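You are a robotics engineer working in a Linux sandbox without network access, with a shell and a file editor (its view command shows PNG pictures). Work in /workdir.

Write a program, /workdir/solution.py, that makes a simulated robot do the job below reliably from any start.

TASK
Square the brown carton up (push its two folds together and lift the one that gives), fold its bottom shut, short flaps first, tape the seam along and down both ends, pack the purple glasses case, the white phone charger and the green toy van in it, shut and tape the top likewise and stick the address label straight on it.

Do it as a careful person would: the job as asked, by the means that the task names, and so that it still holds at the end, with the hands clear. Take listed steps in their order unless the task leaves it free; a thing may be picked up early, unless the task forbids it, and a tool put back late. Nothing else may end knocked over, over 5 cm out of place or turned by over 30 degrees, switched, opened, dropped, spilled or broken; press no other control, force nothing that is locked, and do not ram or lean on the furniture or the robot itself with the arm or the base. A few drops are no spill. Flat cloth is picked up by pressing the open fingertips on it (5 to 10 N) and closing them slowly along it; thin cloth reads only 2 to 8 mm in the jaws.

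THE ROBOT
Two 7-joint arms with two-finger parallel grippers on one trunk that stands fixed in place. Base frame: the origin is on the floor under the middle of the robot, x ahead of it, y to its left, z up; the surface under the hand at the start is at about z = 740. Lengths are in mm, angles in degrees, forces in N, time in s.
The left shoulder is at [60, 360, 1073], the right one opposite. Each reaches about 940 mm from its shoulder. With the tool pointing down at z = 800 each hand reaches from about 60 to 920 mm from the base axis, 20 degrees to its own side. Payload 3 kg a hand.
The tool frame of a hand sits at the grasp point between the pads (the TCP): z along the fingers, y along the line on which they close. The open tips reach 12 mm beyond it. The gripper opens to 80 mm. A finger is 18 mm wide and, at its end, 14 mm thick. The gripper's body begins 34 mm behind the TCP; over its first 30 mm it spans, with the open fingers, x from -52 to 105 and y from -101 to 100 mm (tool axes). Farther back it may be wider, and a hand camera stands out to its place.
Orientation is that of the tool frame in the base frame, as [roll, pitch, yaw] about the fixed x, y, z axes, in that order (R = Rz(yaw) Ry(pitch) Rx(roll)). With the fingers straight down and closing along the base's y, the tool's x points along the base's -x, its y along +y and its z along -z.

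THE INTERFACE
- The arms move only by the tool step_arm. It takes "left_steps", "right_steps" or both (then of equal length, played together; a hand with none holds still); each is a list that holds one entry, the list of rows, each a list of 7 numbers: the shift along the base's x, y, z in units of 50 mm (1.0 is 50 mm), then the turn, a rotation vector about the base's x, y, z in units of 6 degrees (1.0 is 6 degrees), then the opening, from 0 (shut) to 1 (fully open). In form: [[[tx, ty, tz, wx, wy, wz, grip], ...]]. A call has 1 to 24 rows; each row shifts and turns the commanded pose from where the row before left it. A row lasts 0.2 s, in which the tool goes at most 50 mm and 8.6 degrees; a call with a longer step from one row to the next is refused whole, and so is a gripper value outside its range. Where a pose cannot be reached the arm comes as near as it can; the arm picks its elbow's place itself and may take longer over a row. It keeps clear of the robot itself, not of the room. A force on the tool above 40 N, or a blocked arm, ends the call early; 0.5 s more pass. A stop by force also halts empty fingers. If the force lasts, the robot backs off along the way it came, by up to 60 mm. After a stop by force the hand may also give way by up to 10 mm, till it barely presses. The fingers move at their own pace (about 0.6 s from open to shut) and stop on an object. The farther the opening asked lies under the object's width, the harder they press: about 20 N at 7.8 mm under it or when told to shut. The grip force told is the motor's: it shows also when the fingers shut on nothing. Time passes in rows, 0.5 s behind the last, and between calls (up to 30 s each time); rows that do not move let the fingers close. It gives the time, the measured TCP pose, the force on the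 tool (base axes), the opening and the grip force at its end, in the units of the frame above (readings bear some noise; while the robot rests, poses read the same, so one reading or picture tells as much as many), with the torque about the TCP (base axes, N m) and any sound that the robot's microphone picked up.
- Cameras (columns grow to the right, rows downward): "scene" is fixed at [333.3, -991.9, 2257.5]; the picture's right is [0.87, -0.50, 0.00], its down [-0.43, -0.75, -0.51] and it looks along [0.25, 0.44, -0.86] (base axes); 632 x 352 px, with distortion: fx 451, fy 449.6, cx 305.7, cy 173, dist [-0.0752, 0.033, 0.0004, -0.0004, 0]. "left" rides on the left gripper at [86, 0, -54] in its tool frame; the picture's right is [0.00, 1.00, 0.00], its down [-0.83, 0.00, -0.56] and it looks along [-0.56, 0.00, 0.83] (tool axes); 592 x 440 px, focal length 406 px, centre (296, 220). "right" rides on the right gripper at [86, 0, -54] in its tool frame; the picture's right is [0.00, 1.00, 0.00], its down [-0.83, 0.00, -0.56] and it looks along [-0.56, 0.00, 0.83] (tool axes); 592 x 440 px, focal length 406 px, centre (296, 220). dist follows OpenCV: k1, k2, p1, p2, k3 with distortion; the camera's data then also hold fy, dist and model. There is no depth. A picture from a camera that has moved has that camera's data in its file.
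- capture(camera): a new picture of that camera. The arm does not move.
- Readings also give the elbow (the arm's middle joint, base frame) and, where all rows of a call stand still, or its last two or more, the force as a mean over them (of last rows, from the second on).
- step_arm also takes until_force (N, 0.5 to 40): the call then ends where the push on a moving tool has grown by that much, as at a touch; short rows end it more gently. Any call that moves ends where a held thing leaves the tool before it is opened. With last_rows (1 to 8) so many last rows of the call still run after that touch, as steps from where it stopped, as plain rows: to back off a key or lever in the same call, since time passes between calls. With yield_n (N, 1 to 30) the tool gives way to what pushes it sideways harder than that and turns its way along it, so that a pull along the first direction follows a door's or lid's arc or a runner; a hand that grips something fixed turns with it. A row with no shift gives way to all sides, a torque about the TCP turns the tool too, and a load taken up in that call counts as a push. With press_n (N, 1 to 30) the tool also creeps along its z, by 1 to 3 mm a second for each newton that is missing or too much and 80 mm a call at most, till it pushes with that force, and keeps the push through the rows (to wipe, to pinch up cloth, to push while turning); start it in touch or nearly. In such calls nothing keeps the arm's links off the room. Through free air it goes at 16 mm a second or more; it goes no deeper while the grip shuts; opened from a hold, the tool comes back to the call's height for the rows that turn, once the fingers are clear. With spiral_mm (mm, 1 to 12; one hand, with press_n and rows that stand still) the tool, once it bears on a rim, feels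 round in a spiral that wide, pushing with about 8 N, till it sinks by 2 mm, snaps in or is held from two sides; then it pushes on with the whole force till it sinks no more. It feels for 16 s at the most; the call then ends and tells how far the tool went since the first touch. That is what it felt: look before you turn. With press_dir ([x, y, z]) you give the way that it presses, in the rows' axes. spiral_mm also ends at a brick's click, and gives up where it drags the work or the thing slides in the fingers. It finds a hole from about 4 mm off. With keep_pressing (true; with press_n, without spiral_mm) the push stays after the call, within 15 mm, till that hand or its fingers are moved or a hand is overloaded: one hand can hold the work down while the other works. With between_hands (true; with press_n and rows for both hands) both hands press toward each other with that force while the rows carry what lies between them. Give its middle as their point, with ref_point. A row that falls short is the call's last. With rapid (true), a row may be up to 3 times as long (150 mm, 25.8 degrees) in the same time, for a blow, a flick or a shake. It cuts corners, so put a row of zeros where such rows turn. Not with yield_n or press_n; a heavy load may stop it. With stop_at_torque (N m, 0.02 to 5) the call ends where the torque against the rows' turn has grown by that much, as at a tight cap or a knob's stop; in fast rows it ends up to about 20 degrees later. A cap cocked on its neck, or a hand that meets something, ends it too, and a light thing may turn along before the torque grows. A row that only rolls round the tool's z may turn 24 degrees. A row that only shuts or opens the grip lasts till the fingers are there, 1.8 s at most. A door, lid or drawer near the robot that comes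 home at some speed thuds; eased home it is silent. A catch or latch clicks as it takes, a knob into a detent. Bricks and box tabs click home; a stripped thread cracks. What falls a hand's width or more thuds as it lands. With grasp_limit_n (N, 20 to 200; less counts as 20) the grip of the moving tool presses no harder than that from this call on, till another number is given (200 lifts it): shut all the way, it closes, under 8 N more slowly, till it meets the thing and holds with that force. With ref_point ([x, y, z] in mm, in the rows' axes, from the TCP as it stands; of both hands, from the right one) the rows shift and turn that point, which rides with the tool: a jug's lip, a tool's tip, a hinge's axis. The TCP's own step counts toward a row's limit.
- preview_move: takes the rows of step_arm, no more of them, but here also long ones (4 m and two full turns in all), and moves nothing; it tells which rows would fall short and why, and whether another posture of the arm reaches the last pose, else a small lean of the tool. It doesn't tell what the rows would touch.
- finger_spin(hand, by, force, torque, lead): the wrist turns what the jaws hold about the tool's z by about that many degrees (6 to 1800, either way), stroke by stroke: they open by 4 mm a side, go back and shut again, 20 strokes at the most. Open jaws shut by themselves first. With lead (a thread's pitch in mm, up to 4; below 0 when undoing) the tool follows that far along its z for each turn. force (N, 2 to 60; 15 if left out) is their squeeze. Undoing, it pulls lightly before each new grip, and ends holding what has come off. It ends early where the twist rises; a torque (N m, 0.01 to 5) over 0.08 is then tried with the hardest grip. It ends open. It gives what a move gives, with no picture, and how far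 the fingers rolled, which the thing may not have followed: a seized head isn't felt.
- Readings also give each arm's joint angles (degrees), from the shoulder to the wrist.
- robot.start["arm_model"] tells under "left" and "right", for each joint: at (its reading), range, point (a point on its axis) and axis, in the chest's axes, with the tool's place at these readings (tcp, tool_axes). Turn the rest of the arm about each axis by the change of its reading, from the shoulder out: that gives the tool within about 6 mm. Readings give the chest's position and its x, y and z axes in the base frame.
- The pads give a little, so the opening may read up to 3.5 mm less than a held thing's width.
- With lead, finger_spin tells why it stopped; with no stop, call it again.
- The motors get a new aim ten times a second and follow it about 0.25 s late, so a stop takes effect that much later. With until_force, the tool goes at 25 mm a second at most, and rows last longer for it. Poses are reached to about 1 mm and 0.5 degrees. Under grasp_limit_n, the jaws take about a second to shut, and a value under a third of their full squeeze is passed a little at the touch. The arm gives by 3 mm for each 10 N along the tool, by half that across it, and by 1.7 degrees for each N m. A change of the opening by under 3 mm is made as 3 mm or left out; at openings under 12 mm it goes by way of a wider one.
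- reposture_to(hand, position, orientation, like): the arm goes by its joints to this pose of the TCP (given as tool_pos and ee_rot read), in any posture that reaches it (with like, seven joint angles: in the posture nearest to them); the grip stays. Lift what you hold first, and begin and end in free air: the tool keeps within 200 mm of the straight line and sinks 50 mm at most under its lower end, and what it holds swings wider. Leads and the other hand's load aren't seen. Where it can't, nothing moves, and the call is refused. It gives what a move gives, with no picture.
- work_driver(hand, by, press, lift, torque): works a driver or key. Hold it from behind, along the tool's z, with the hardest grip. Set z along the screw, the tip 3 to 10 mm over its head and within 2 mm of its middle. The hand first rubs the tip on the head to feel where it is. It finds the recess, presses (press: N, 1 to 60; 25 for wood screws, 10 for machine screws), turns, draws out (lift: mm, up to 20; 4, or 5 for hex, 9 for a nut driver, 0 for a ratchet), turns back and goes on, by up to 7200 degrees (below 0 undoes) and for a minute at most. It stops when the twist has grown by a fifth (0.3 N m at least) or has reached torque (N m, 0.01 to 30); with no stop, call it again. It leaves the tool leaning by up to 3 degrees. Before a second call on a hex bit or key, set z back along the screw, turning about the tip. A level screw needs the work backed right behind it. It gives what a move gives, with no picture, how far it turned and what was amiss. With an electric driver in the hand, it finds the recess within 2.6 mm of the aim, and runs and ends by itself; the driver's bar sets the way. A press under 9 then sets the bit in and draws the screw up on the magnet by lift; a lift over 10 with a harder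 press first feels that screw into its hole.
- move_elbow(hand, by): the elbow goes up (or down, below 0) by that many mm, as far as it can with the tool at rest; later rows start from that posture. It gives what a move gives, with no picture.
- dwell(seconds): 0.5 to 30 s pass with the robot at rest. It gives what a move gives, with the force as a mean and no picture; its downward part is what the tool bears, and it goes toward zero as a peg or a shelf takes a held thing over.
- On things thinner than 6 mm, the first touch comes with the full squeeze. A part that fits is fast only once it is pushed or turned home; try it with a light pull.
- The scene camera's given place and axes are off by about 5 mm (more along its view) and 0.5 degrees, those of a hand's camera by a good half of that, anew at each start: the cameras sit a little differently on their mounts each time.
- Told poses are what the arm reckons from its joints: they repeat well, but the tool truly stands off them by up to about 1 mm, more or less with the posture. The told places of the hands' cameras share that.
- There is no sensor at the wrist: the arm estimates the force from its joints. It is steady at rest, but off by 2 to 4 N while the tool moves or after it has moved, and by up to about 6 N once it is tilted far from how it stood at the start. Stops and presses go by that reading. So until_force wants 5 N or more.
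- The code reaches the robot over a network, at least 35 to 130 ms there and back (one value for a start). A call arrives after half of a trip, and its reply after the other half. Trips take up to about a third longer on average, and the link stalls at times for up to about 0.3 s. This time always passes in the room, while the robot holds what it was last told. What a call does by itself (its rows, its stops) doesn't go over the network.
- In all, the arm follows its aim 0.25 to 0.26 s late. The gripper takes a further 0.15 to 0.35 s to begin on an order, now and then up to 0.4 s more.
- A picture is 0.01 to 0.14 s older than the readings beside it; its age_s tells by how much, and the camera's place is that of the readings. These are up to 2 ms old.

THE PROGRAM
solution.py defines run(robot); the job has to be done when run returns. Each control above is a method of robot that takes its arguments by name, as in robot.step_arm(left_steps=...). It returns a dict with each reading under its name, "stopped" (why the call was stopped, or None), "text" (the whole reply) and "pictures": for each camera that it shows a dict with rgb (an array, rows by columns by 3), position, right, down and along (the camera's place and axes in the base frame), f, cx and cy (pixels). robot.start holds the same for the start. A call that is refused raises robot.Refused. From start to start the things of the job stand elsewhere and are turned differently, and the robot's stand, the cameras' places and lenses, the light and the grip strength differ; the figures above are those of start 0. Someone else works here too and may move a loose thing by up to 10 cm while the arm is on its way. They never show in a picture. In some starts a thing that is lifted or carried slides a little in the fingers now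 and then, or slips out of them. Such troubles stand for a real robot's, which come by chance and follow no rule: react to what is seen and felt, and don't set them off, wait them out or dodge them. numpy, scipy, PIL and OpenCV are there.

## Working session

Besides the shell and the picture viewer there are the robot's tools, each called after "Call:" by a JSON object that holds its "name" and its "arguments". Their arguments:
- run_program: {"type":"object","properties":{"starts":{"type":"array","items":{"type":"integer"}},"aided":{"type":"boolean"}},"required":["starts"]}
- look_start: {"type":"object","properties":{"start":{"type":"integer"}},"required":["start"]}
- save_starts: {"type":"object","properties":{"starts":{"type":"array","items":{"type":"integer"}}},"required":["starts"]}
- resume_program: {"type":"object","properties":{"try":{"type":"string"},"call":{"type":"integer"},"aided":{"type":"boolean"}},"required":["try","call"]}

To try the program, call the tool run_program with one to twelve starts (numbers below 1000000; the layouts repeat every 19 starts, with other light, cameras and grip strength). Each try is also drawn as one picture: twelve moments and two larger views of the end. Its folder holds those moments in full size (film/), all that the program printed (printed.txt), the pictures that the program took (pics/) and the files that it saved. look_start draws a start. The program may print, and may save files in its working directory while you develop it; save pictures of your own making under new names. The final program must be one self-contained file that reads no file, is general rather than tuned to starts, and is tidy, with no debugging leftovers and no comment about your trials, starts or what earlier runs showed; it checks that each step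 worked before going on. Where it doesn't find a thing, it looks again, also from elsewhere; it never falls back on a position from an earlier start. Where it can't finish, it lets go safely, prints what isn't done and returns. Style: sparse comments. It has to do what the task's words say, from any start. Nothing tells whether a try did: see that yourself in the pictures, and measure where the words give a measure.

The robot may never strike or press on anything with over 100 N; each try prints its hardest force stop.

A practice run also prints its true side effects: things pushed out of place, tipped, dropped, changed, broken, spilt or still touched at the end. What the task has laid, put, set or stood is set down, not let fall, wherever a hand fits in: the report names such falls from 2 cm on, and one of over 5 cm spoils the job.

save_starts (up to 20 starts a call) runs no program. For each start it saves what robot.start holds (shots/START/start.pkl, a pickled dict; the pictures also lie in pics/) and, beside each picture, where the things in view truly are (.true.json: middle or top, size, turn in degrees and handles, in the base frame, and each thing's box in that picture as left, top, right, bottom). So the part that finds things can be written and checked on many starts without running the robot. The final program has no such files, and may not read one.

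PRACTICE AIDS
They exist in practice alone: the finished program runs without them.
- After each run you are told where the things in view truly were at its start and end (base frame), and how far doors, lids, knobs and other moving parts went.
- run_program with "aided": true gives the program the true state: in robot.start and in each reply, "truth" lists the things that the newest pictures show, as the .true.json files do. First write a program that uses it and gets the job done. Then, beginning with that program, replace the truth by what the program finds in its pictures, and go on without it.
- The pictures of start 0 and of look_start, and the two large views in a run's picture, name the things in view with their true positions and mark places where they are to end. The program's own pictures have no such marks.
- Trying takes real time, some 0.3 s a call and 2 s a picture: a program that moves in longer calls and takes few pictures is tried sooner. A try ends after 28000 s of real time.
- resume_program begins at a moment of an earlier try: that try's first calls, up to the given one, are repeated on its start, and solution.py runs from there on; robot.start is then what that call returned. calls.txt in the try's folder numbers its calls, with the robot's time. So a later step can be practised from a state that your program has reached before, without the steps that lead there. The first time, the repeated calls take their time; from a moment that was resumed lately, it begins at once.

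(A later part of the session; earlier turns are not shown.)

```bash
cd /workdir; cat src/p2_vision.py
```

```text
# ---------------------------------------------------------------- seeing

CAMERA_PLACE = vec(86, 0, -54)
FINGER_MARKS = vec([59.8, 393], [532.2, 393])
FINGER_DEPTH = 85
FINGER_OUTLINE = np.int32([[0, 360], [60, 305], [160, 305], [165, 440], [0, 440]])
# The ranges of hue, of saturation and of brightness, the table's being 1.
COLOURS = {'table': (160, 212, .18, 1, .2, 9), 'card': (12, 52, .24, 1, .2, 9), 'white': (0, 360, 0, .17, .95, 9),
           'purple': (235, 305, .28, 1, .2, 9), 'green': (85, 160, .35, 1, .2, 9), 'red': (-25, 14, .35, 1, .35, 9),
           'slate': (198, 260, .05, 1, 0, .95), 'black': (-140, 150, 0, 1, 0, .3)}


def sample(image, points):
    x, y = np.float32(points - .5).transpose(2, 0, 1)
    return cv2.remap(image, x, y, cv2.INTER_LINEAR, borderMode=cv2.BORDER_REPLICATE)


def finger_mark(grey, guess, side):
    """The apex of the V in which an open finger's white body meets its black pad."""
    spots = np.mgrid[-36:37, -36:37].reshape(2, -1).T + guess
    arms = [unit((side * .48, -.88)), unit((side * .46, .89))]
    normals = [side * np.sign(a[1]) * vec(a[1], -a[0]) for a in arms]
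    contrast = []
    for a, n in zip(arms, normals):
        line = spots[:, None] + np.arange(6, 36, 2)[:, None] * a
        contrast.append((sample(grey, line - 2 * n) - sample(grey, line + 2 * n)).mean(1))
    apex = spots[np.argmax(np.minimum(*contrast))]
    across, offsets = np.arange(-5, 5.01, .25), []
    for a, n in zip(arms, normals):
        profile = sample(grey, apex + np.arange(10, 32)[:, None, None] * a + across[:, None] * n).mean(0)
        edge = -np.diff(profile)
        edge = np.maximum(0, edge - .3 * edge.max())
        offsets.append(n @ apex + edge @ (across[1:] - .125) / edge.sum())
    return np.linalg.solve(normals, offsets)


def calibrate(picture):
    """A hand camera's shift and roll on its mount and its colour gains, from the open fingers."""
    rgb = np.float32(picture['rgb'])
    a, b = (finger_mark(rgb.mean(2), m, s) for m, s in zip(FINGER_MARKS, (1, -1)))
    middle = vec(picture['cx'], picture['cy'])
    depth = FINGER_DEPTH * np.ptp(FINGER_MARKS[:, 0]) / np.linalg.norm(b - a)
    roll = rot(Z, -heading(b - a))
    nominal = FINGER_DEPTH * np.r_[(FINGER_MARKS.mean(0) - middle) / picture['f'], 1]
    seen = depth * np.r_[((a + b) / 2 - middle) / picture['f'], 1]
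    patch = np.mgrid[-3:4, -6:7].transpose(1, 2, 0)
    white = sample(rgb, np.vstack([patch + a - (10, 0), patch + b + (10, 0)])).mean((0, 1))
    return nominal - roll @ seen, roll, white.mean() / white


class View:
    """A picture of a hand camera, taken with open fingers."""

    def __init__(self, picture, calibration):
        shift, roll, gains = calibration
        axes = np.column_stack([picture['right'], picture['down'], picture['along']])
        self.place, self.axes = vec(picture['position']) + axes @ shift, axes @ roll
        self.f, self.middle = picture['f'], vec(picture['cx'], picture['cy'])
        rgb = cv2.GaussianBlur(np.float32(picture['rgb'] * gains / 255), (0, 0), .8)
        self.hsv = cv2.cvtColor(rgb, cv2.COLOR_RGB2HSV).transpose(2, 0, 1)
        h, s, v = self.hsv
        teal = v[(np.abs(h - 190) < 12) & (s > .25)]
        v /= np.median(teal) if teal.size > 5000 else .4
        self.known = np.ones(rgb.shape[:2], np.uint8)
        cv2.fillPoly(self.known, [FINGER_OUTLINE], 0)
        self.known &= self.known[:, ::-1]
        self.masks = {}

    def mask(self, colours):
        if colours not in self.masks:
            h, s, v = self.hsv
            m = np.zeros(h.shape, bool)
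            for h0, h1, s0, s1, v0, v1 in (COLOURS[c] for c in colours.split()):
                m |= ((h - h0) % 360 <= h1 - h0) & (s >= s0) & (s <= s1) & (v >= v0) & (v <= v1)
            m = cv2.morphologyEx(np.uint8(m), cv2.MORPH_CLOSE, np.ones((5, 5)))
            self.masks[colours] = m & self.known
        return self.masks[colours]

    def without(self, parts):
        """The same view with the outlines of these parts left out."""
        view, drawn = copy.copy(self), np.zeros_like(self.known)
        for part in parts:
            cv2.fillConvexPoly(drawn, cv2.convexHull(np.int32(self.project(part))), 1)
        view.known, view.masks = self.known & ~cv2.dilate(drawn, np.ones((9, 9))), {}
        return view

    def project(self, points):
        d = (points - self.place) @ self.axes
        return self.middle + self.f * d[..., :2] / np.maximum(d[..., 2:], 20)

    def hit(self, pixels, z):
        d = np.c_[(vec(pixels) + .5 - self.middle) / self.f, np.ones(len(pixels))] @ self.axes.T
        return self.place + d * (z - self.place[2]) / np.minimum(d[:, 2:], -.05)

    def shows(self, points):
        """The share of these points that lies within the picture."""
        return np.mean(np.all(np.abs(self.project(points) - self.middle) < self.middle, axis=1))

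    def overlap(self, parts, colours, ring=0):
        """Counts the seen pixels, and those of that colour, in the outline of convex parts and in a ring round it."""
        outlines = [self.project(part) - .5 for part in parts]
        corners = np.vstack(outlines)
        x0, y0 = np.maximum(corners.min(0) - ring - 1, 0).astype(int)
        x1, y1 = np.minimum(corners.max(0) + ring + 2, self.known.shape[::-1]).astype(int)
        if x1 <= x0 or y1 <= y0:
            return np.zeros(4)
        drawn = np.zeros((y1 - y0, x1 - x0), np.uint8)
        for outline in outlines:
            cv2.fillConvexPoly(drawn, cv2.convexHull(np.int32(np.round((outline - (x0, y0)) * 16))), 1, shift=4)
        known, mask = self.known[y0:y1, x0:x1], self.mask(colours)[y0:y1, x0:x1]
        rim = cv2.dilate(drawn, np.ones((2 * ring + 1,) * 2)) - drawn if ring else drawn[:1, :1]
        return vec([cv2.countNonZero(a & b) if a.shape == b.shape else 0 for a in (drawn, rim) for b in (known, mask)])

    def seeds(self, colours, z, width):
        """Middles of the patches of that colour that are about so wide, as points at the height z."""
        room = cv2.distanceTransform(self.mask(colours), cv2.DIST_L2, 5)
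        found = []
        for _ in range(30):
            _, r, _, pixel = cv2.minMaxLoc(room)
            if r < 4:
                break
            point = self.hit([pixel], z)[0]
            if .25 < r * ((point - self.place) @ self.axes[:, 2]) / self.f / width < .95:
                found.append(point)
            cv2.circle(room, pixel, int(1.5 * r), 0, -1)
        return found

    def table(self):
        """The outline of the part of the table that is seen."""
        m = cv2.morphologyEx(self.mask('table'), cv2.MORPH_OPEN, np.ones((9, 9)))
        outline = max(cv2.findContours(m, cv2.RETR_EXTERNAL, cv2.CHAIN_APPROX_SIMPLE)[0], key=cv2.contourArea)
        return self.hit(outline[:, 0], TABLE)[:, :2]


def inside(outline, p):
    return cv2.pointPolygonTest(outline, (float(p[0]), float(p[1])), True)


def block(xs, ys, zs):
    return vec(list(itertools.product(xs, ys, zs)))


def rounded(length, width, r, zs, x=0, y=0):
    return vec([(x + np.sign(cos(a)) * (length / 2 - r) + r * cos(a), y + np.sign(sin(a)) * (width / 2 - r) + r * sin(a), z)
                for a in range(9, 360, 18) for z in zs])


class Shape:
    """A thing's looks. Its pose is x, y, turn and whatever else build takes."""

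    def __init__(self, name, colours, build, height, width, turns, extra=(), ground=None):
        self.name, self.colours, self.build, self.ground = name, colours, build, ground
        self.height, self.width, self.turns, self.extra = height, width, turns, extra

    def parts(self, pose):
        c, s = cos(pose[2]), sin(pose[2])
        turn = vec([c, s, 0], [-s, c, 0], Z)
        return [part @ turn + at(pose, TABLE) for part in self.build(*pose[3:])]

    def score(self, views, pose):
        """Near 1 where the colour fills the outline and ends there."""
        parts = self.parts(pose)
        area, filled, rim, spilt = sum(v.overlap(parts, self.colours, 4 if self.width < 100 else 10) for v in views)
        if area < 300 or max(v.shows(np.vstack(parts)) for v in views) < .35:
            return 0
        score = filled / area - spilt / max(rim, 1)
        if self.ground:
            _, _, rim, ground = sum(v.overlap(parts, self.ground, 7) for v in views)
            score -= max(0, .5 - ground / max(rim, 1))
        return score

    def fit(self, views, pose, scale=12):
        def misfit(q):
            area, filled, _, _ = sum(v.overlap(self.parts(q), self.colours) for v in views)
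            return area - 2 * filled

        pose = vec(pose)
        for s in (scale, 3):
            simplex = np.vstack([pose, pose + np.diag([s, s, s * .6] + [s * .6] * (len(pose) - 3))])
            pose = minimize(misfit, pose, method='Nelder-Mead',
                            options={'initial_simplex': simplex, 'xatol': .15, 'fatol': np.inf, 'maxfev': 350}).x
        return self.score(views, pose), pose

    def search(self, views, table, near=None):
        """The best fit: at the pose near if it fits there, else anywhere on the table."""
        fits = [] if near is None else [self.fit(views, near)]
        if fits and fits[0][0] > .8:
            return fits[0]
        extra = self.extra if near is None else near[3:]
        spots = [p for v in views for p in v.seeds(self.colours, TABLE + self.height, self.width)
                 if inside(table, p) > 15 and p[0] < 1000]
        guesses = [np.r_[p[:2], a, extra] for p in spots for a in self.turns]
        guesses.sort(key=lambda q: -self.score(views, q))
        return max(fits + [self.fit(views, q) for q in guesses[:5]], key=lambda f: f[0], default=(0, None))


# The carton: lengths between its creases, its board, and its pivots' heights when it stands on its flaps or its bottom.
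LONG, SHORT, BOARD, FLAP = 240, 170, 3.5, 86
HALF_LONG, HALF_SHORT = (LONG + BOARD) / 2, (SHORT + BOARD) / 2
HIGH_RIM, LOW_RIM = TABLE + 182.5, TABLE + 98.5


def tube(shear):
    """The four walls with their flaps unfolded: along the long walls, across them, along the creases."""
    a, b = vec(LONG / 2, 0, 0), SHORT / 2 * level(shear)
    corners = [-a - b, a - b, a + b, b - a]
    walls = []
    for i, (p, q) in enumerate(zip(corners, corners[1:] + corners[:1])):
        along = unit(q - p)
        out, half = BOARD * np.cross(along, Z), 132.5 if i % 2 else 136
        walls.append(vec([c + o + w * Z for c in (p + along, q - along) for o in (0, out) for w in (-half, half)]))
    return walls


def lying(shear):
    lift = BOARD + SHORT / 2 * sin(shear)
    return [wall[:, (0, 2, 1)] + lift * Z for wall in tube(shear)]


def standing(shear):
    return [np.vstack(tube(shear)) + 136 * Z]


def box(rim, long_flaps=(90, 90), short_flaps=(90, 90)):
    """The squared carton, seam along x, with its upper flaps folded in by these angles."""
    h = rim - TABLE
    parts = [block((-123.5, 123.5), (-88.5, 88.5), (0, h + BOARD))]
    for s, a, b in zip((1, -1), long_flaps, short_flaps):
        parts.append(vec([(x, s * (HALF_SHORT - r * sin(a)), h + BOARD + r * cos(a)) for x in (-119, 119) for r in (0, FLAP)]))
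        parts.append(vec([(s * (HALF_LONG - r * sin(b)), y, h + r * cos(b)) for y in (-84, 84) for r in (0, FLAP)]))
    return parts


def rigid(*parts):
    return lambda: parts


HALF_TURN, FULL_TURN, ABOUT_X = range(0, 180, 20), range(0, 360, 20), range(-30, 31, 15)
LYING = Shape('carton', 'card', lying, 12, 272, range(-135, -44, 15), (2,))
STANDING = Shape('carton', 'card black', standing, 136, 200, range(-120, -59, 15), (27,))
BOTTOM_UP = Shape('carton', 'card black', lambda a, b: box(HIGH_RIM, (a, b)), 186, 177, ABOUT_X, (47, 47))
OPEN_BOX = Shape('carton', 'card black purple', lambda a, b, c, d: box(LOW_RIM, (a, b), (c, d)), 140, 200, ABOUT_X,
                 (0, 0, 0, 0))
SHUT_BOX = Shape('carton', 'card black', lambda a, b: box(LOW_RIM, (a, b)), 102, 177, ABOUT_X, (47, 47))
GUN = Shape('tape gun', 'red', rigid(rounded(72, 72, 36, (57,)), rounded(132, 21.5, 6, (16, 43), -120.5, -27)),
            57, 72, range(-180, 180, 6))
LABEL, STUCK_LABEL = (Shape('label', 'white', rigid(block((-57.3, 57.3), (-38.3, 38.3), (z,))), z, 76, range(-80, 81, 20),
                            ground=ground) for z, ground in ((75, 'slate'), (104, 'card')))
CASE = Shape('glasses case', 'purple', rigid(np.vstack([rounded(152, 52.7, 14, (9, 28.5)), rounded(142, 43, 9, (0, 36))])),
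             18, 55, HALF_TURN)
CHARGER = Shape('charger', 'white', rigid(np.vstack([rounded(54, 46, 6, (5, 25)), rounded(50, 42, 4, (2, 28))])),
                14, 55, HALF_TURN)
VAN = Shape('toy van', 'white green', rigid(block((-42, 42), (-18, 18), (6, 20)), block((-42, 26), (-17, 17), (20, 38))),
            20, 45, FULL_TURN)
```

```bash
cd /workdir; sed -n 1,330p src/p4_job.py
```

```text
# ---------------------------------------------------------------- the job

# The tape gun: where it is held and where its roller is, from the hub of its roll; x toward its nose.
GUN_GRIP, GUN_ROLLER, GUN_HANDLE = vec(-74, -27, 29), vec(107.5, -61, 29), 22
WHITE_THINGS = (LABEL, VAN, CHARGER)
LOOKOUTS = ({'left': (536, 110, 1176), 'right': (536, -430, 1176)}, {'left': (600, -40, 1100), 'right': (600, -600, 1100)},
            {'left': (600, 270, 1100), 'right': (600, -250, 1100)})


def on_flap(hinge, out, angle, camera, r=66, gap=None, lean=0):
    """Fingers astride a flap that stands up from its hinge, bent outward by the angle."""
    d = Z * cos(angle) + out * sin(angle)
    return hinge + r * d, frame(-d * cos(lean) - camera * sin(lean), camera), gap


def on_short_flaps(middle, shear, turn=0, bends=(0, 0), lift=0, r=66, gap=None):
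    """Both hands astride the short bottom flaps of the standing carton."""
    G = rot(Z, turn - max(0, shear - 90) / 2)
    out, along = G @ level(shear), G @ level(shear + 90)
    return [on_flap(at(middle, HIGH_RIM + lift) + s * (LONG / 2 * G @ Y + BOARD / 2 * out - 28 * along),
                    s * out, bend, s * along, r, gap) for s, bend in zip((1, -1), bends)]


class Job:
    def __init__(self, robot):
        self.robot, self.arms = robot, Arms(robot)
        self.calibration, self.pose = {}, {}
        self.table = self.near_edge = self.site = None
        self.holding = {}

    # ------------------------------------------------------------ looking

    def view(self, h):
        picture = self.robot.capture(camera=h)['pictures'][h]
        if h not in self.calibration:
            self.calibration[h] = calibrate(picture)
        return View(picture, self.calibration[h])

    def look_from(self, poses, over=None):
        self.arms.go(**{h: self.arms.path(h, p, R, 80, over) + [(None, None, 80, 2)] for h, (p, R, *_) in poses.items()})
        return [self.view(h) for h in poses]

    def find(self, shape, views, among=()):
        parts = [part for other in among if other is not shape and other.name in self.pose
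                 for part in other.parts(self.pose[other.name])]
        views = [v.without(parts) for v in views] if parts else views
        score, pose = shape.search(views, self.table, self.pose.get(shape.name))
        if score > .68:
            self.pose[shape.name] = pose
        return score > .68

    def hunt(self, shape):
        for places in LOOKOUTS:
            if self.find(shape, self.look_from({h: (p, DOWN) for h, p in places.items() if h not in self.holding}, 1100)):
                return
        raise Trouble(f'the {shape.name} is not to be seen')

    def close_in(self, shape, hover, over=None):
        """Looks at a thing from the poses that hover gives for its pose, till it is where it was expected."""
        for _ in range(5):
            before = self.pose[shape.name]
            if not self.find(shape, self.look_from(hover(before), over), WHITE_THINGS * (shape in WHITE_THINGS)):
                self.hunt(shape)
                continue
            change = self.pose[shape.name] - before
            if np.hypot(*change[:2]) < 20 and abs(wrap(change[2], 180)) < 15:
                return self.pose[shape.name]
        raise Trouble(f'the {shape.name} could not be located')

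    def watch(self, shape, top, hands=HANDS, apart=150):
        """Looks at the carton from above its sides; gives its middle on the table and its axes."""
        def hover(pose):
            return {h: (at(pose, top + 240) + vec(-30, SIDE[h] * apart, 0), down(SIDE[h] * Y, 5)) for h in hands}

        pose = self.close_in(shape, hover, top + 60)
        return at(pose, 0), rot(Z, pose[2])

    def others(self, *skip, **carton):
        things = {name: pose for name, pose in self.pose.items() if name in BULK and name not in skip}
        return {**things, **{kind + ' carton': pose for kind, pose in carton.items()}}

    def survey(self):
        views = self.look_from({h: (p, DOWN) for h, p in LOOKOUTS[0].items()})
        self.table = cv2.convexHull(np.float32(np.vstack([v.table() for v in views])))
        for shape in (LYING, GUN, LABEL, CASE, VAN, CHARGER):
            if not self.find(shape, views):
                self.hunt(shape)
        self.near_edge = next(x for x in range(400, 800) if inside(self.table, (x, -150)) > 0)
        label = self.pose['label']
        beside = min(label[1] - k * sin(label[2]) for k in (57, 200))
        self.site = vec(max(640, self.near_edge + 88), np.clip(beside - 160, -205, -130), 0)

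    # ------------------------------------------------------------ carrying things

    def lower(self, h, p, margin=10):
        self.arms.move(h, (p + margin * Z,), step=25)
        return self.arms.move(h, (p - 8 * Z,), step=5, until_force=6)

    def holds(self, h, width):
        return abs(self.arms.gap(h) - width + 1) < 5

    def pick(self, item, others, packing, over):
        """Takes an item in the left hand and gives its pose, the lean and the offset; None where there is no room."""
        a = self.arms

        def plan(pose):
            return item.best_grasp(pose, others, packing, azimuth('left', a.R('left')))

        for _ in range(4):
            pose = self.close_in(item.shape, lambda q: {'left': item.hover(*plan(q)[1:3])}, over)
            room, pose, lean, offset = plan(pose)
            if room < (3 if packing else -2):
                return None
            p, R = item.grasp(pose, lean, offset)
            a.travel('left', p - 60 * R[:, 2], R, item.gap)
            if not a.move('left', (p - 35 * R[:, 2],), step=20, until_force=12) and not a.move('left', (p,), until_force=12):
                a.shut('left')
            if self.holds('left', item.width):
                self.holding['left'] = item
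                a.move('left', (p - 55 * R[:, 2],), step=15)
                if self.holds('left', item.width):
                    return pose, lean, offset
                del self.holding['left']
            a.move('left', (None, None, item.gap, 4), (p - 80 * R[:, 2],), step=20)
        raise Trouble(f'the {item.name} could not be picked up')

    def release(self, h, gap, by=60):
        self.arms.back_off(h, by, gap)
        self.holding.pop(h, None)

    def park(self, item, others, least_y, over):
        grasp = self.pick(item, others, False, over)
        if grasp is None:
            return False
        pose, lean, offset = grasp
        planned = {**others, 'open carton': self.site}
        spot = item.best_spot(pose, lean, offset, planned, self.table, least_y)
        p, R = item.grasp(spot, lean, offset)
        self.arms.travel('left', p - 55 * R[:, 2], R, over=over)
        self.lower('left', p)
        self.release('left', item.gap)
        self.pose[item.name] = spot
        return True

    def clear_table(self):
        """Puts the things to pack out of the way of the work on the carton."""
        carton = self.pose['carton']
        fixed = self.others(*(item.name for item in ITEMS))
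        taken = place_to_open(carton, fixed, self.near_edge)
        opened = place_to_open(vec(*taken[:2], -90, taken[3]), fixed, self.near_edge)
        least_y = max(folds(taken)[0][1] + 145, folds(opened)[0][1] + 145, self.site[1] + 215)
        for _ in range(3):
            left = [item for item in ITEMS if placed(item.top, self.pose[item.name])[:, 1].min() < least_y - 5]
            if not left:
                return
            for item in sorted(left, key=lambda item: -self.pose[item.name][1]):
                self.park(item, self.others(item.name, flat=carton), least_y, TABLE + 130)
        raise Trouble('the table could not be cleared')

    # ------------------------------------------------------------ squaring the carton up

    def look_at_folds(self):
        return self.close_in(LYING, lambda q: {h: (at(p, TABLE + 190), R) for h, (p, R, _) in zip(HANDS, on_folds(q, squeeze=-10))},
                             TABLE + 150)

    def drag(self, goal):
        """Slides the flat carton under the right hand's fingertips."""
        a = self.arms

        def hover(q):
            return {'right': (at(q, TABLE + 330) - 110 * X, DOWN)}

        a.travel('left', vec(560, 200, 1050), down(Y), 80, TABLE + 190)
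        pose = self.close_in(LYING, hover, TABLE + 150)
        a.travel('right', at(pose, TABLE + 45), down(level(pose[2] - 90)))
        a.move('right', (at(pose, TABLE + 20),), step=6)
        a.move('right', (at(pose + (goal - pose) * 1.03, TABLE + 20),), step=8)
        a.move('right', (at(a.p('right'), TABLE + 150),), step=25)
        self.pose['carton'] = goal

    def open_carton(self):
        a = self.arms
        for _ in range(8):
            goal = place_to_open(self.pose['carton'], self.others(), self.near_edge)
            if np.hypot(*(goal - self.pose['carton'])[:2]) > 5:
                self.drag(goal)
            pose = self.look_at_folds()
            if room_at_folds(pose, self.others()) < 2:
                continue
            pose[3] = pose[3] if pose[3] > 5 else 2
            a.both([[(p + 40 * Z, R, gap) for p, R, gap in on_folds(pose, squeeze=-10)]])
            a.both([on_folds(pose, squeeze=-10)], step=15)
            if askew(pose):
                a.both([on_folds(pose, squeeze=4)], step=4)
                way = [on_folds(vec(*pose[:2], turn, pose[3]), squeeze=4) for turn in np.linspace(pose[2], -90, 6)[1:]]
                pose[2] = -90
                a.both(way + [on_folds(pose, squeeze=-10)], step=8, turn=3)
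                continue
            a.both([on_folds(pose, squeeze=15 if pose[3] < 6 else 6)], step=4)
            a.both([on_folds(pose, *s) for s in ((6, 15), (10, 13), (15, 9), (20, 7)) if s[0] > pose[3]], step=3)
            rise = (30, 5, 12), (40, 4, 15), (50, 3, 19), (60, 3, 21), (67, 3, 21)
            fall = (55, 2, 21), (40, 1, 20), (28, 0, 18), (21, -3, 14), (17, -8, 10), (17, -20, 8)
            a.both([on_folds(pose, *s) for s in rise + fall], step=9)
            self.pose['carton'] = pose + np.r_[at(level(pose[2]) * SHORT / 2 * (cos(18) - cos(pose[3])), 0), 18 - pose[3]]
            if self.look_at_folds()[3] > 13:
                return
        raise Trouble('the carton did not open')

    def stand_up(self):
        """Takes the upper bottom flap, stands the carton on its top flaps and brings it to the site."""
        a = self.arms
        pose = self.pose['carton']
        left, _, u = folds(pose)
        w = np.cross(Z, u)
        hinge = left + (SHORT * cos(pose[3]) + 110) * u + (SHORT * sin(pose[3]) + 2) * Z - 50 * w

        def pitched(angle):
            return frame(w * cos(angle) - Z * sin(angle), u)

        R = pitched(45)
        p = hinge - 54 * w + (4 + max(0, 18 - pose[3]) * 2) * Z
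        a.go(left=a.path('left', self.site + vec(-60, 400, 1150), down(Y, 5), 80, 1000),
             right=a.path('right', p - 50 * w + 80 * Z, R, 50, p[2] + 130) + [(p - 45 * w,)])
        a.move('right', (p,), step=10)
        a.move('right', (hinge - 72 * R[:, 2], R, 0, 5), (None, None, 0, 4), step=10)
        if not self.holds('right', 6.5):
            raise Trouble('the fingers missed the bottom flap')
        end, way = hinge + 15 * w - 30 * u, []
        for r in (20, 45, 60, 75, 90):
            R = pitched(max(r, 45))
            height = TABLE + 2 + 185 * sin(r) + 66 * cos(r) + (8 if r < 90 else 25)
            way.append((at(hinge + (end - hinge) * r / 90, height) - 70 * R[:, 2], R))
        a.move('right', *way, step=20, turn=5)
        middle = self.upright_site()
        grip = middle + SHORT / 2 * level(28 - 90) + vec(BOARD / 2, 10, HIGH_RIM + BOARD + 66)
        a.move('right', (grip + 28 * Z, down(-Y)), step=20, turn=4)
        a.move('right', (grip + 14 * Z,), step=20)
        a.move('right', (grip - 16 * Z,), step=5, until_force=6)
        a.back_off('right', 150, 30)
        a.reposture('right', middle + vec(-30, -260, 1240), down(-Y, 5))
        self.pose['carton'] = np.r_[middle[:2], -90, 27]

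    def upright_site(self):
        return vec(max(self.site[0], self.near_edge + 108), self.site[1], 0)

    def square(self):
        """Shears the standing carton past square by its short flaps, so that it stays square."""
        a = self.arms
        for _ in range(3):
            self.watch(STANDING, HIGH_RIM + FLAP, apart=210)
            pose = self.pose['carton']
            turn, shear = pose[2] + 90, pose[3]
            a.go(**{h: a.path(h, *w) for h, w in zip(HANDS, on_short_flaps(pose, shear, turn, r=135, gap=44))})
            a.both([on_short_flaps(pose, shear, turn)], step=25)
            a.shut(*HANDS)
            if all(self.holds(h, 5) for h in HANDS):
                break
            a.both([[(None, None, 44, 4)] * 2, on_short_flaps(pose, shear, turn, r=135)], step=25)
        else:
            raise Trouble('the fingers missed the short flaps')
        middle, start = self.upright_site(), at(pose, 0)
        way = [on_short_flaps(start + (middle - start) * k, shear + (90 - shear) * k, turn * (1 - k), (6, 6), 4)
               for k in np.linspace(0, 1, 5)]
        way += [on_short_flaps(middle, s, 0, (6, 6), 4) for s in (105, 120, 135, 120, 105, 90.5)]
        way += [on_short_flaps(middle, 90.5, 0, bends) for bends in ((6, 6), (25, 20), (48, 35), (70, 45), (50, 22), (30, 0))]
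        a.both(way, step=12, turn=5)
        if not all(self.holds(h, 5) for h in HANDS):
            raise Trouble('a short flap slipped out of the fingers')

    # ------------------------------------------------------------ folding

    def tuck(self, h, hinge, out, R, deepest):
        """Bends a short flap that stands between the fingers inward, past flat, so that it stays down."""
        def pushing(angle, r, lean=0):
            G = rot(np.cross(out, Z), lean)
            contact = hinge + r * (Z * cos(angle) - out * sin(angle)) + BOARD / 2 * (out * cos(angle) + Z * sin(angle))
            return contact + G @ (12 * Z - out * (20 if angle <= 90 else 14)), G @ R, 40 if angle <= 90 else 0

        past = [pushing(*s) for s in ((100, 41), (115, 41), (128, 42), (145, 42), (160, 42, 8), (171, 44, 15)) if s[0] <= deepest]
        self.arms.move(h, (*pushing(8, 54), 4), *(pushing(angle, 54) for angle in (20, 40, 60, 75, 90)), step=8)
        self.arms.move(h, (*pushing(93, 41), 5), *past, step=6, turn=4)
        self.arms.move(h, *past[::-1], (hinge - 54 * out + 52 * Z,), (hinge - 20 * out + 130 * Z,), step=15)

    def fold_bottom_short_flaps(self):
        """Tucks each short flap while the other hand steadies the carton, then turns the seam to run along x."""
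        a = self.arms
        middle = at(self.upright_site(), HIGH_RIM)
        hinge = middle + vec(-28, -HALF_LONG, 0)
        a.move('right', (hinge + vec(0, 8, 66), down(X), 16, 3))
        self.tuck('right', hinge, -Y, down(X), 171)
        near = middle + vec(-HALF_SHORT, 0, BOARD)
        a.move('right', *(on_flap(near - 95 * Y, -X, 0, -Y, r, 40, 25) for r in (130, 68)), (None, None, 0, 6), step=30)
        if not self.holds('right', 5):
            raise Trouble('the fingers missed the near flap')
        hinge = middle + vec(28, HALF_LONG, 0)
        a.move('left', *(on_short_flaps(middle, 90, 0, (bend, 0))[0] for bend in (15, 0)), step=12)
        a.move('left', (hinge + vec(0, -8, 66), DOWN, 16, 3))
        self.tuck('left', hinge, Y, DOWN, 171)
        a.move('left', (self.site + vec(-20, 260, 1060), down(Y), 40))
        a.move('right', (None, None, 36, 4), on_flap(near, -X, 0, -Y), (None, None, 0, 6), step=25)
        way = []
        for turn in range(0, 91, 15):
            G, c = rot(Z, turn), middle + (at(self.site, HIGH_RIM) - middle) * turn / 90
            way.append(on_flap(c + G @ vec(-HALF_SHORT, 0, BOARD + (2 if turn < 90 else 0)), -G @ X, 0, -G @ Y))
        a.move('right', *way, step=15, turn=5)
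        if not self.holds('right', 5):
            raise Trouble('the near flap slipped out of the fingers')

    def fold_long_flaps(self, middle, G, starts, shift=0):
        """Folds the left flap while the right hand holds the carton, then the right flap."""
        a = self.arms

        def pushing(h, angle, r, back=0):
            out = SIDE[h] * G @ Y
            R = down(out, -30)
            contact = (middle + BOARD * Z + HALF_SHORT * out + (shift if h == 'left' else 0) * G @ X
                       + r * (Z * cos(angle) - out * sin(angle)) + BOARD / 2 * (out * cos(angle) + Z * sin(angle)))
            return contact + back * out - R @ vec(-9 if angle < 60 else 9, 0, 12), R, 50

        arc = (-25, 76), (0, 72), (20, 66), (40, 60), (59, 56), (75, 40), (90, 40)
        for h, start in zip(HANDS, starts):
            if h == 'right':
                a.back_off(h, 70, max(30, a.gap(h)))
            lead = []
            if start < -20:
                p, R, gap = pushing(h, start, FLAP)
                lead = [(p + 18 * R[:, 2] + k * SIDE[h] * G @ Y, R, gap) for k in (16, 0)]
            p, R, gap = lead[0] if lead else pushing(h, *arc[0])
```

```bash
cd /workdir; sed -n 330,640p src/p4_job.py
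```

```text
            p, R, gap = lead[0] if lead else pushing(h, *arc[0])
            a.travel(h, at(p, middle[2] + 130) + 15 * SIDE[h] * G @ Y, R, gap)
            a.move(h, (p,), step=25)
            a.move(h, *lead[1:], *(pushing(h, *s) for s in arc), step=9)
            a.move(h, (a.p(h) - 3 * Z,))
        a.both([[pushing(h, *s) for h in HANDS] for s in ((75, 40), (59, 56), (40, 66), (30, 110))], step=15)

    def fold_bottom_long_flaps(self):
        self.fold_long_flaps(at(self.site, HIGH_RIM), np.eye(3), (0, 0))
        self.pose['carton'] = np.r_[self.site[:2], 0, 47, 47]

    def fold_top(self):
        a = self.arms
        middle, G = self.watch(OPEN_BOX, LOW_RIM + FLAP)
        middle, across = at(middle, LOW_RIM), G @ Y
        long_flaps = self.pose['carton'][3:5]
        a.move('left', (middle + vec(-70, 300, 200), down(Y, -30)))
        R = down(-across)
        for s, angle in zip((1, -1), self.pose['carton'][5:7]):
            out = s * G @ X
            hinge = middle + HALF_LONG * out + 15 * across
            top = hinge - 70 * sin(angle) * out
            a.move('right', (top + 130 * Z, R, 50), (top + 66 * Z,), step=30)
            self.tuck('right', hinge, out, R, 128)
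        R = down(-across, 12)
        p = middle - 62 * across + (BOARD / 2 + 13) * Z
        a.move('right', (p + 110 * Z, R, 80), (p + 50 * Z,), step=30)
        a.move('right', (p,), step=8)
        self.fold_long_flaps(middle, G, long_flaps, -70)
        self.pose['carton'] = np.r_[self.pose['carton'][:3], 47, 47]

    # ------------------------------------------------------------ taping

    def gun_grasp(self, pose):
        return placed(GUN_GRIP, pose), down(level(pose[2] + 180))

    def take_gun(self):
        a = self.arms

        def hover(pose):
            p, R = self.gun_grasp(pose)
            return {'right': (p + R @ vec(10, 0, -170), R)}

        for _ in range(4):
            p, R = self.gun_grasp(self.close_in(GUN, hover, 1000))
            a.move('right', (p + 60 * Z, R, 50))
            if not a.move('right', (p,), until_force=12):
                a.shut('right')
            if self.holds('right', GUN_HANDLE + 1):
                self.holding['right'] = GUN
                a.move('right', (p + 130 * Z,), step=20)
                if self.holds('right', GUN_HANDLE + 1):
                    return
                del self.holding['right']
            a.move('right', (None, None, 50, 4), (p + 130 * Z,), step=20)
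        raise Trouble('the tape gun could not be picked up')

    def return_gun(self):
        p, R = self.gun_grasp(self.pose['tape gun'])
        self.arms.move('right', (p + 130 * Z, R), turn=6)
        self.lower('right', p)
        self.release('right', 50, 130)

    def tape(self, shape, rim):
        """Lays one strip up the far end, along the seam and down the near end, and cuts it off."""
        a = self.arms
        top = rim + 1.5 * BOARD
        middle, G = self.watch(shape, top)
        middle, along, across = at(middle, top), G @ X, G @ Y
        if min(self.pose['carton'][3:5]) < 32:
            raise Trouble('the long flaps stand open')

        def gun(x, z, pitch, y=0):
            axes = G @ np.column_stack([(cos(pitch), 0, -sin(pitch)), (sin(pitch), 0, cos(pitch)), -Y])
            return middle + G @ vec(x, y, z) + axes @ (GUN_GRIP - GUN_ROLLER), axes * (-1, 1, -1)

        span = middle - (80 - max(0, self.near_edge + 95 - middle[0])) * along
        a.go(left=a.path('left', span + 100 * Z, down(-along), 80), right=[(a.p('right') - 130 * Y,)])
        a.move('left', (span + 7 * Z,), step=10)
        self.holding['left'] = shape
        self.take_gun()
        far, near = LONG / 2 + BOARD, -LONG / 2 - BOARD
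        a.move('right', (at(middle, max(1000, top + 72)) + vec(80, -340, 0), gun(0, 0, 60)[1]),
               gun(far + 40, -20, 92, -140), gun(far + 30, -55, 95), turn=7)
        a.heard = ''
        a.move('right', gun(far + 8, -55, 97), (None, None, None, 2), step=5)
        a.move('right', gun(far + 8, -2, 97), gun(far + 8, 8, 95), gun(far + 4, 14, 92), step=5)
        a.move('right', gun(far - 8, 15, 88), gun(far - 20, 12, 85), step=4, turn=3)
        a.move('right', gun(far - 55, 11, 82), step=6)
        if 'rip' not in a.heard:
            raise Trouble('the tape did not take')
        R = down(across, -45)
        p = middle + 62 * across - R @ vec(9, 0, 12)
        a.move('left', (a.p('left') + 30 * Z,), (a.p('left') + 130 * across + 70 * Z,),
               (p + 30 * across + 60 * Z, R, 80), (p + 6 * Z,), step=25)
        a.move('left', (p - 5.5 * Z,), step=4)
        a.move('right', gun(far - 100, 10, 45), gun(0, 8, 32), step=8, turn=4)
        a.move('right', gun(near + 5, 8, 32), step=10)
        a.move('right', gun(near - 3, 9, 29), gun(near - 10, 8, 25), gun(near - 15, 4, 21), gun(near - 16, -3, 17),
               gun(near - 14, -7, 17), step=4, turn=3)
        a.move('right', gun(near - 7, -9, 17), gun(near - 7, -42, 17), step=6)
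        for pitch in (35, 48, 53, 58, 62):
            a.move('right', gun(near + 5 - max(12, 27 * cos(112 - pitch)), -42, pitch), step=6, turn=3)
            if 'snap' in a.heard:
                break
        else:
            raise Trouble('the tape was not cut')
        a.move('right', gun(near - 50, -45, pitch), step=6)
        a.move('right', gun(near - 60, 40, 45), gun(near - 40, 60, 30, -260))
        self.return_gun()
        a.back_off('left', 70)
        del self.holding['left']
        self.pose['carton'] = np.r_[self.pose['carton'][:3], 88, 88]

    def tape_bottom(self):
        self.tape(BOTTOM_UP, HIGH_RIM)

    def tape_top(self):
        self.tape(SHUT_BOX, LOW_RIM)

    # ------------------------------------------------------------ packing

    def turn_over(self):
        """Takes the carton between both hands by its long walls and rolls it onto its taped bottom."""
        a = self.arms
        middle, G = self.watch(BOTTOM_UP, HIGH_RIM + BOARD)
        if min(self.pose['carton'][3:5]) < 72:
            raise Trouble('the tape does not hold the bottom shut')
        start, end = at(middle, TABLE + 110), at(self.site, TABLE + 77.5)

        def hug(centre, G, roll, squeeze=5):
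            lean = np.interp(roll, (0, 70, 110, 180), (35, 0, 0, -25))
            camera, corner, poses = G @ rot(Y, roll) @ -Z, -9 if lean > 0 else 9, []
            for s in (1, -1):
                out = s * G @ Y
                R = frame(camera * sin(lean) - out * cos(lean), camera)
                contact = centre + (HALF_SHORT + BOARD / 2 - squeeze) * out + corner * camera
                poses.append((contact - R @ vec(corner, 0, 12), R, 80))
            return poses

        a.both([[(p + 230 * Z, down(SIDE[h] * Y, -25)) for h, (p, _, _) in zip(HANDS, hug(start, G, 0, -70))],
                hug(start + 60 * Z, G, 0, -45), hug(start, G, 0, -15)])
        a.both([hug(start, G, 0)], step=5)
        if min(a.force('left')[1], -a.force('right')[1]) < 4:
            raise Trouble('the hands do not feel the carton between them')
        high = at(middle, TABLE + 205)
        way = [hug(high, G, 0)]
        for roll in range(10, 181, 10):
            k = roll / 180
            way.append(hug(high + at(end - start, 0) * k, rot(Z, self.pose['carton'][2] * (1 - k)), roll))
        a.both(way, step=20, turn=6)
        G = np.eye(3)
        a.both([hug(end + 12 * Z, G, 180)], step=20)
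        a.both([hug(end - 2 * Z, G, 180), hug(end - Z, G, 180, -10)], step=4)
        a.both([hug(end + 30 * Z, G, 180, -70), hug(end + 200 * Z, G, 180, -110)])
        a.both([[(at(end, 1120) + vec(-30, s * 260, 0), down(-s * Y)) for s in (1, -1)]])
        self.pose['carton'] = np.r_[end[:2], 0, 0, 0, 0, 0]

    def spread_top(self):
        """Bends both long top flaps outward to make room for the hand."""
        a = self.arms
        for _ in range(3):
            middle, G = self.watch(OPEN_BOX, LOW_RIM + FLAP)
            angles = self.pose['carton'][3:5]
            if max(angles) < -35:
                return

            def pushing(angle, r, lift=0):
                poses = []
                for s, k in zip((1, -1), np.broadcast_to(angle, 2)):
                    out = s * G @ Y
                    R = down(out, -12)
                    contact = (at(middle, LOW_RIM + BOARD + lift) + HALF_SHORT * out + r * (Z * cos(k) + out * sin(k))
                               + BOARD / 2 * (Z * sin(k) - out * cos(k)))
                    poses.append((contact - R @ vec(9, 0, 12), R, 0))
                return poses

            first = np.minimum(-angles - 12, 20)
            a.both([pushing(first, 66, 80), pushing(first, 66)], step=25)
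            a.both([pushing(k, 62) for k in (25, 45, 65, 82, 97, 75, 50, 35)] + [pushing(35, 62, 70)], step=12)
            self.pose['carton'][3:5] = -48
        raise Trouble('the top flaps do not stay open')

    def pack(self, item, end):
        """Sets an item down in the carton's middle, or beside it and pushes it on toward that end."""
        a = self.arms
        over = LOW_RIM + FLAP + 60
        for _ in range(3):
            others = self.others(item.name, open=self.pose['carton'])
            if self.pick(item, others, True, over):
                break
            self.park(item, others, self.site[1] + 200, over)
        else:
            raise Trouble(f'there is no room to take the {item.name}')
        a.move('left', (at(a.p('left'), over),))
        middle, G = self.watch(OPEN_BOX, LOW_RIM + FLAP, ('right',), 280)
        middle = middle - 11 * G @ Y
        R = down(-G @ Y, item.LEAN)
        a.travel('left', at(middle, over), R)
        roll = 14 * abs(end)
        height = TABLE + BOARD + item.grip * cos(roll) + item.width / 2 * sin(roll)
        p, rolled = at(middle, height) + 23 * end * G @ X, rot(G @ Y, -end * roll) @ R
        a.move('left', (at(middle, height + 40),), step=20)
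        a.move('left', (p + 18 * Z, rolled), step=8, turn=4)
        self.lower('left', p)
        self.release('left', item.gap, 22)
        if end:
            beside = at(middle, TABLE + 33) - 14 * end * G @ X
            a.move('left', (at(middle, TABLE + 75), R), (beside + 42 * Z, R, 0, 5), step=12, turn=4)
            a.move('left', (beside,), step=10)
            a.move('left', (None, None, 80, 6), (beside + 26 * end * G @ X,), (at(middle, TABLE + 45), R, 60), step=6)
        a.move('left', (at(middle, over + 30), R, 80), step=30)
        if not self.find(item.shape, [self.view('left')]):
            raise Trouble(f'the {item.name} is not seen in the carton')
        x, y, _ = G.T @ (at(self.pose.pop(item.name), 0) - middle)
        if abs(x - 88 * end) > 25 or abs(y) > 60:
            raise Trouble(f'the {item.name} is not in its place in the carton')

    def pack_charger(self):
        self.pack(ITEMS[0], -1)

    def pack_van(self):
        self.pack(ITEMS[1], 1)

    def pack_case(self):
        self.pack(ITEMS[2], 0)

    # ------------------------------------------------------------ labelling

    def label_pinch(self, pose, z):
        """The pose that holds the label's near third bent up, the rest lying at this pose and height."""
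        d = level(pose[2])
        R = frame(d * cos(50) - Z * sin(50), np.cross(Z, d))
        return at(pose, z) - 19 * d - 35 * R[:, 2], R

    def peel_label(self):
        a = self.arms

        def hover(pose):
            d = level(pose[2])
            return {'left': (at(pose, TABLE + 215) - 110 * d, down(-d))}

        pose = self.close_in(LABEL, hover, TABLE + 215)
        d = level(pose[2])
        p, R = self.label_pinch(pose, TABLE + 75.5)
        astride = at(pose, TABLE + 74) - 41 * d - 12 * R[:, 2]
        a.move('left', (astride - 25 * d + 110 * Z, R, 28))
        a.move('left', (astride - 25 * d,), step=25)
        a.move('left', (astride,), step=6)
        a.move('left', (p, R, 0, 6), (None, None, 0, 4))
        self.holding['left'] = LABEL
        a.move('left', (p - 10 * d + 40 * Z,), step=6)
        a.move('left', (p - 50 * d + 150 * Z,), step=12)

    def stick_label(self):
        a = self.arms
        top = LOW_RIM + 1.5 * BOARD
        middle, G = self.watch(SHUT_BOX, top, ('right',), 200)
        if min(self.pose['carton'][3:5]) < 72:
            raise Trouble('the tape does not hold the top shut')
        along, across = G @ X, G @ Y
        centre = at(middle, top) - 13 * along - 43 * across
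        p, R = self.label_pinch(np.r_[centre[:2], self.pose['carton'][2]], top + 1)
        press = down(along, -18)

        def pressing(x, y, z):
            return centre + G @ vec(x, y, z) - press @ vec(9, 0, 12), press

        a.go(left=[(p + 12 * along + 110 * Z, R)], right=a.path('right', *pressing(90, -160, 170), 80))
        a.move('left', (p + 14 * along + 62 * Z,), step=15)
        a.move('left', (p + 10 * along + 25 * Z,), (p,), step=5)
        a.move('right', pressing(90, -68, 110), pressing(70, -68, 50), pressing(46, -68, 8), step=30)
        a.move('right', pressing(46, -68, -5), step=4)
        a.move('left', (None, None, 14, 4), (p - 8 * along - 8 * Z,), (p - 60 * along - 8 * Z,), step=4)
        a.move('left', (p - 90 * along + 60 * Z,), (p + vec(-90, 260, 120),))
        del self.holding['left']
        a.move('right', pressing(46, -68, 25), step=15)
        for x in (42, 4, -22, -44):
            a.move('right', (*pressing(x, 0, 25), 30), pressing(x, 0, 6), step=20)
            a.move('right', pressing(x, 0, -5), (None, None, None, 2), pressing(x, 0, 6), pressing(x, 0, 25), step=5)
        self.pose['label'] = np.r_[centre[:2], self.pose['carton'][2]]
        self.watch(STUCK_LABEL, top)
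        if abs(wrap(self.pose['label'][2] - self.pose['carton'][2], 180)) > 6:
            raise Trouble('the label is askew')

    def steps(self):
        return (('find the things', self.survey), ('make room', self.clear_table), ('open the carton', self.open_carton),
                ('stand it up', self.stand_up), ('square it', self.square),
                ('fold the short bottom flaps', self.fold_bottom_short_flaps),
                ('fold the long bottom flaps', self.fold_bottom_long_flaps), ('tape the bottom', self.tape_bottom),
                ('turn the carton over', self.turn_over), ('spread its top flaps', self.spread_top),
                ('pack the charger', self.pack_charger), ('pack the van', self.pack_van), ('pack the case', self.pack_case),
                ('fold the top shut', self.fold_top), ('tape the top', self.tape_top),
                ('peel the label off', self.peel_label), ('stick the label on', self.stick_label))

    def let_go(self):
        pass


def run(robot):
    job = Job(robot)
    steps = job.steps()
    for i, (_, step) in enumerate(steps):
        try:
            step()
        except Trouble as why:
            print(f'Stopped: {why}. Not done:', ', '.join(name for name, _ in steps[i:]))
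            job.let_go()
            return
    print('The carton is packed, taped and labelled.')
```

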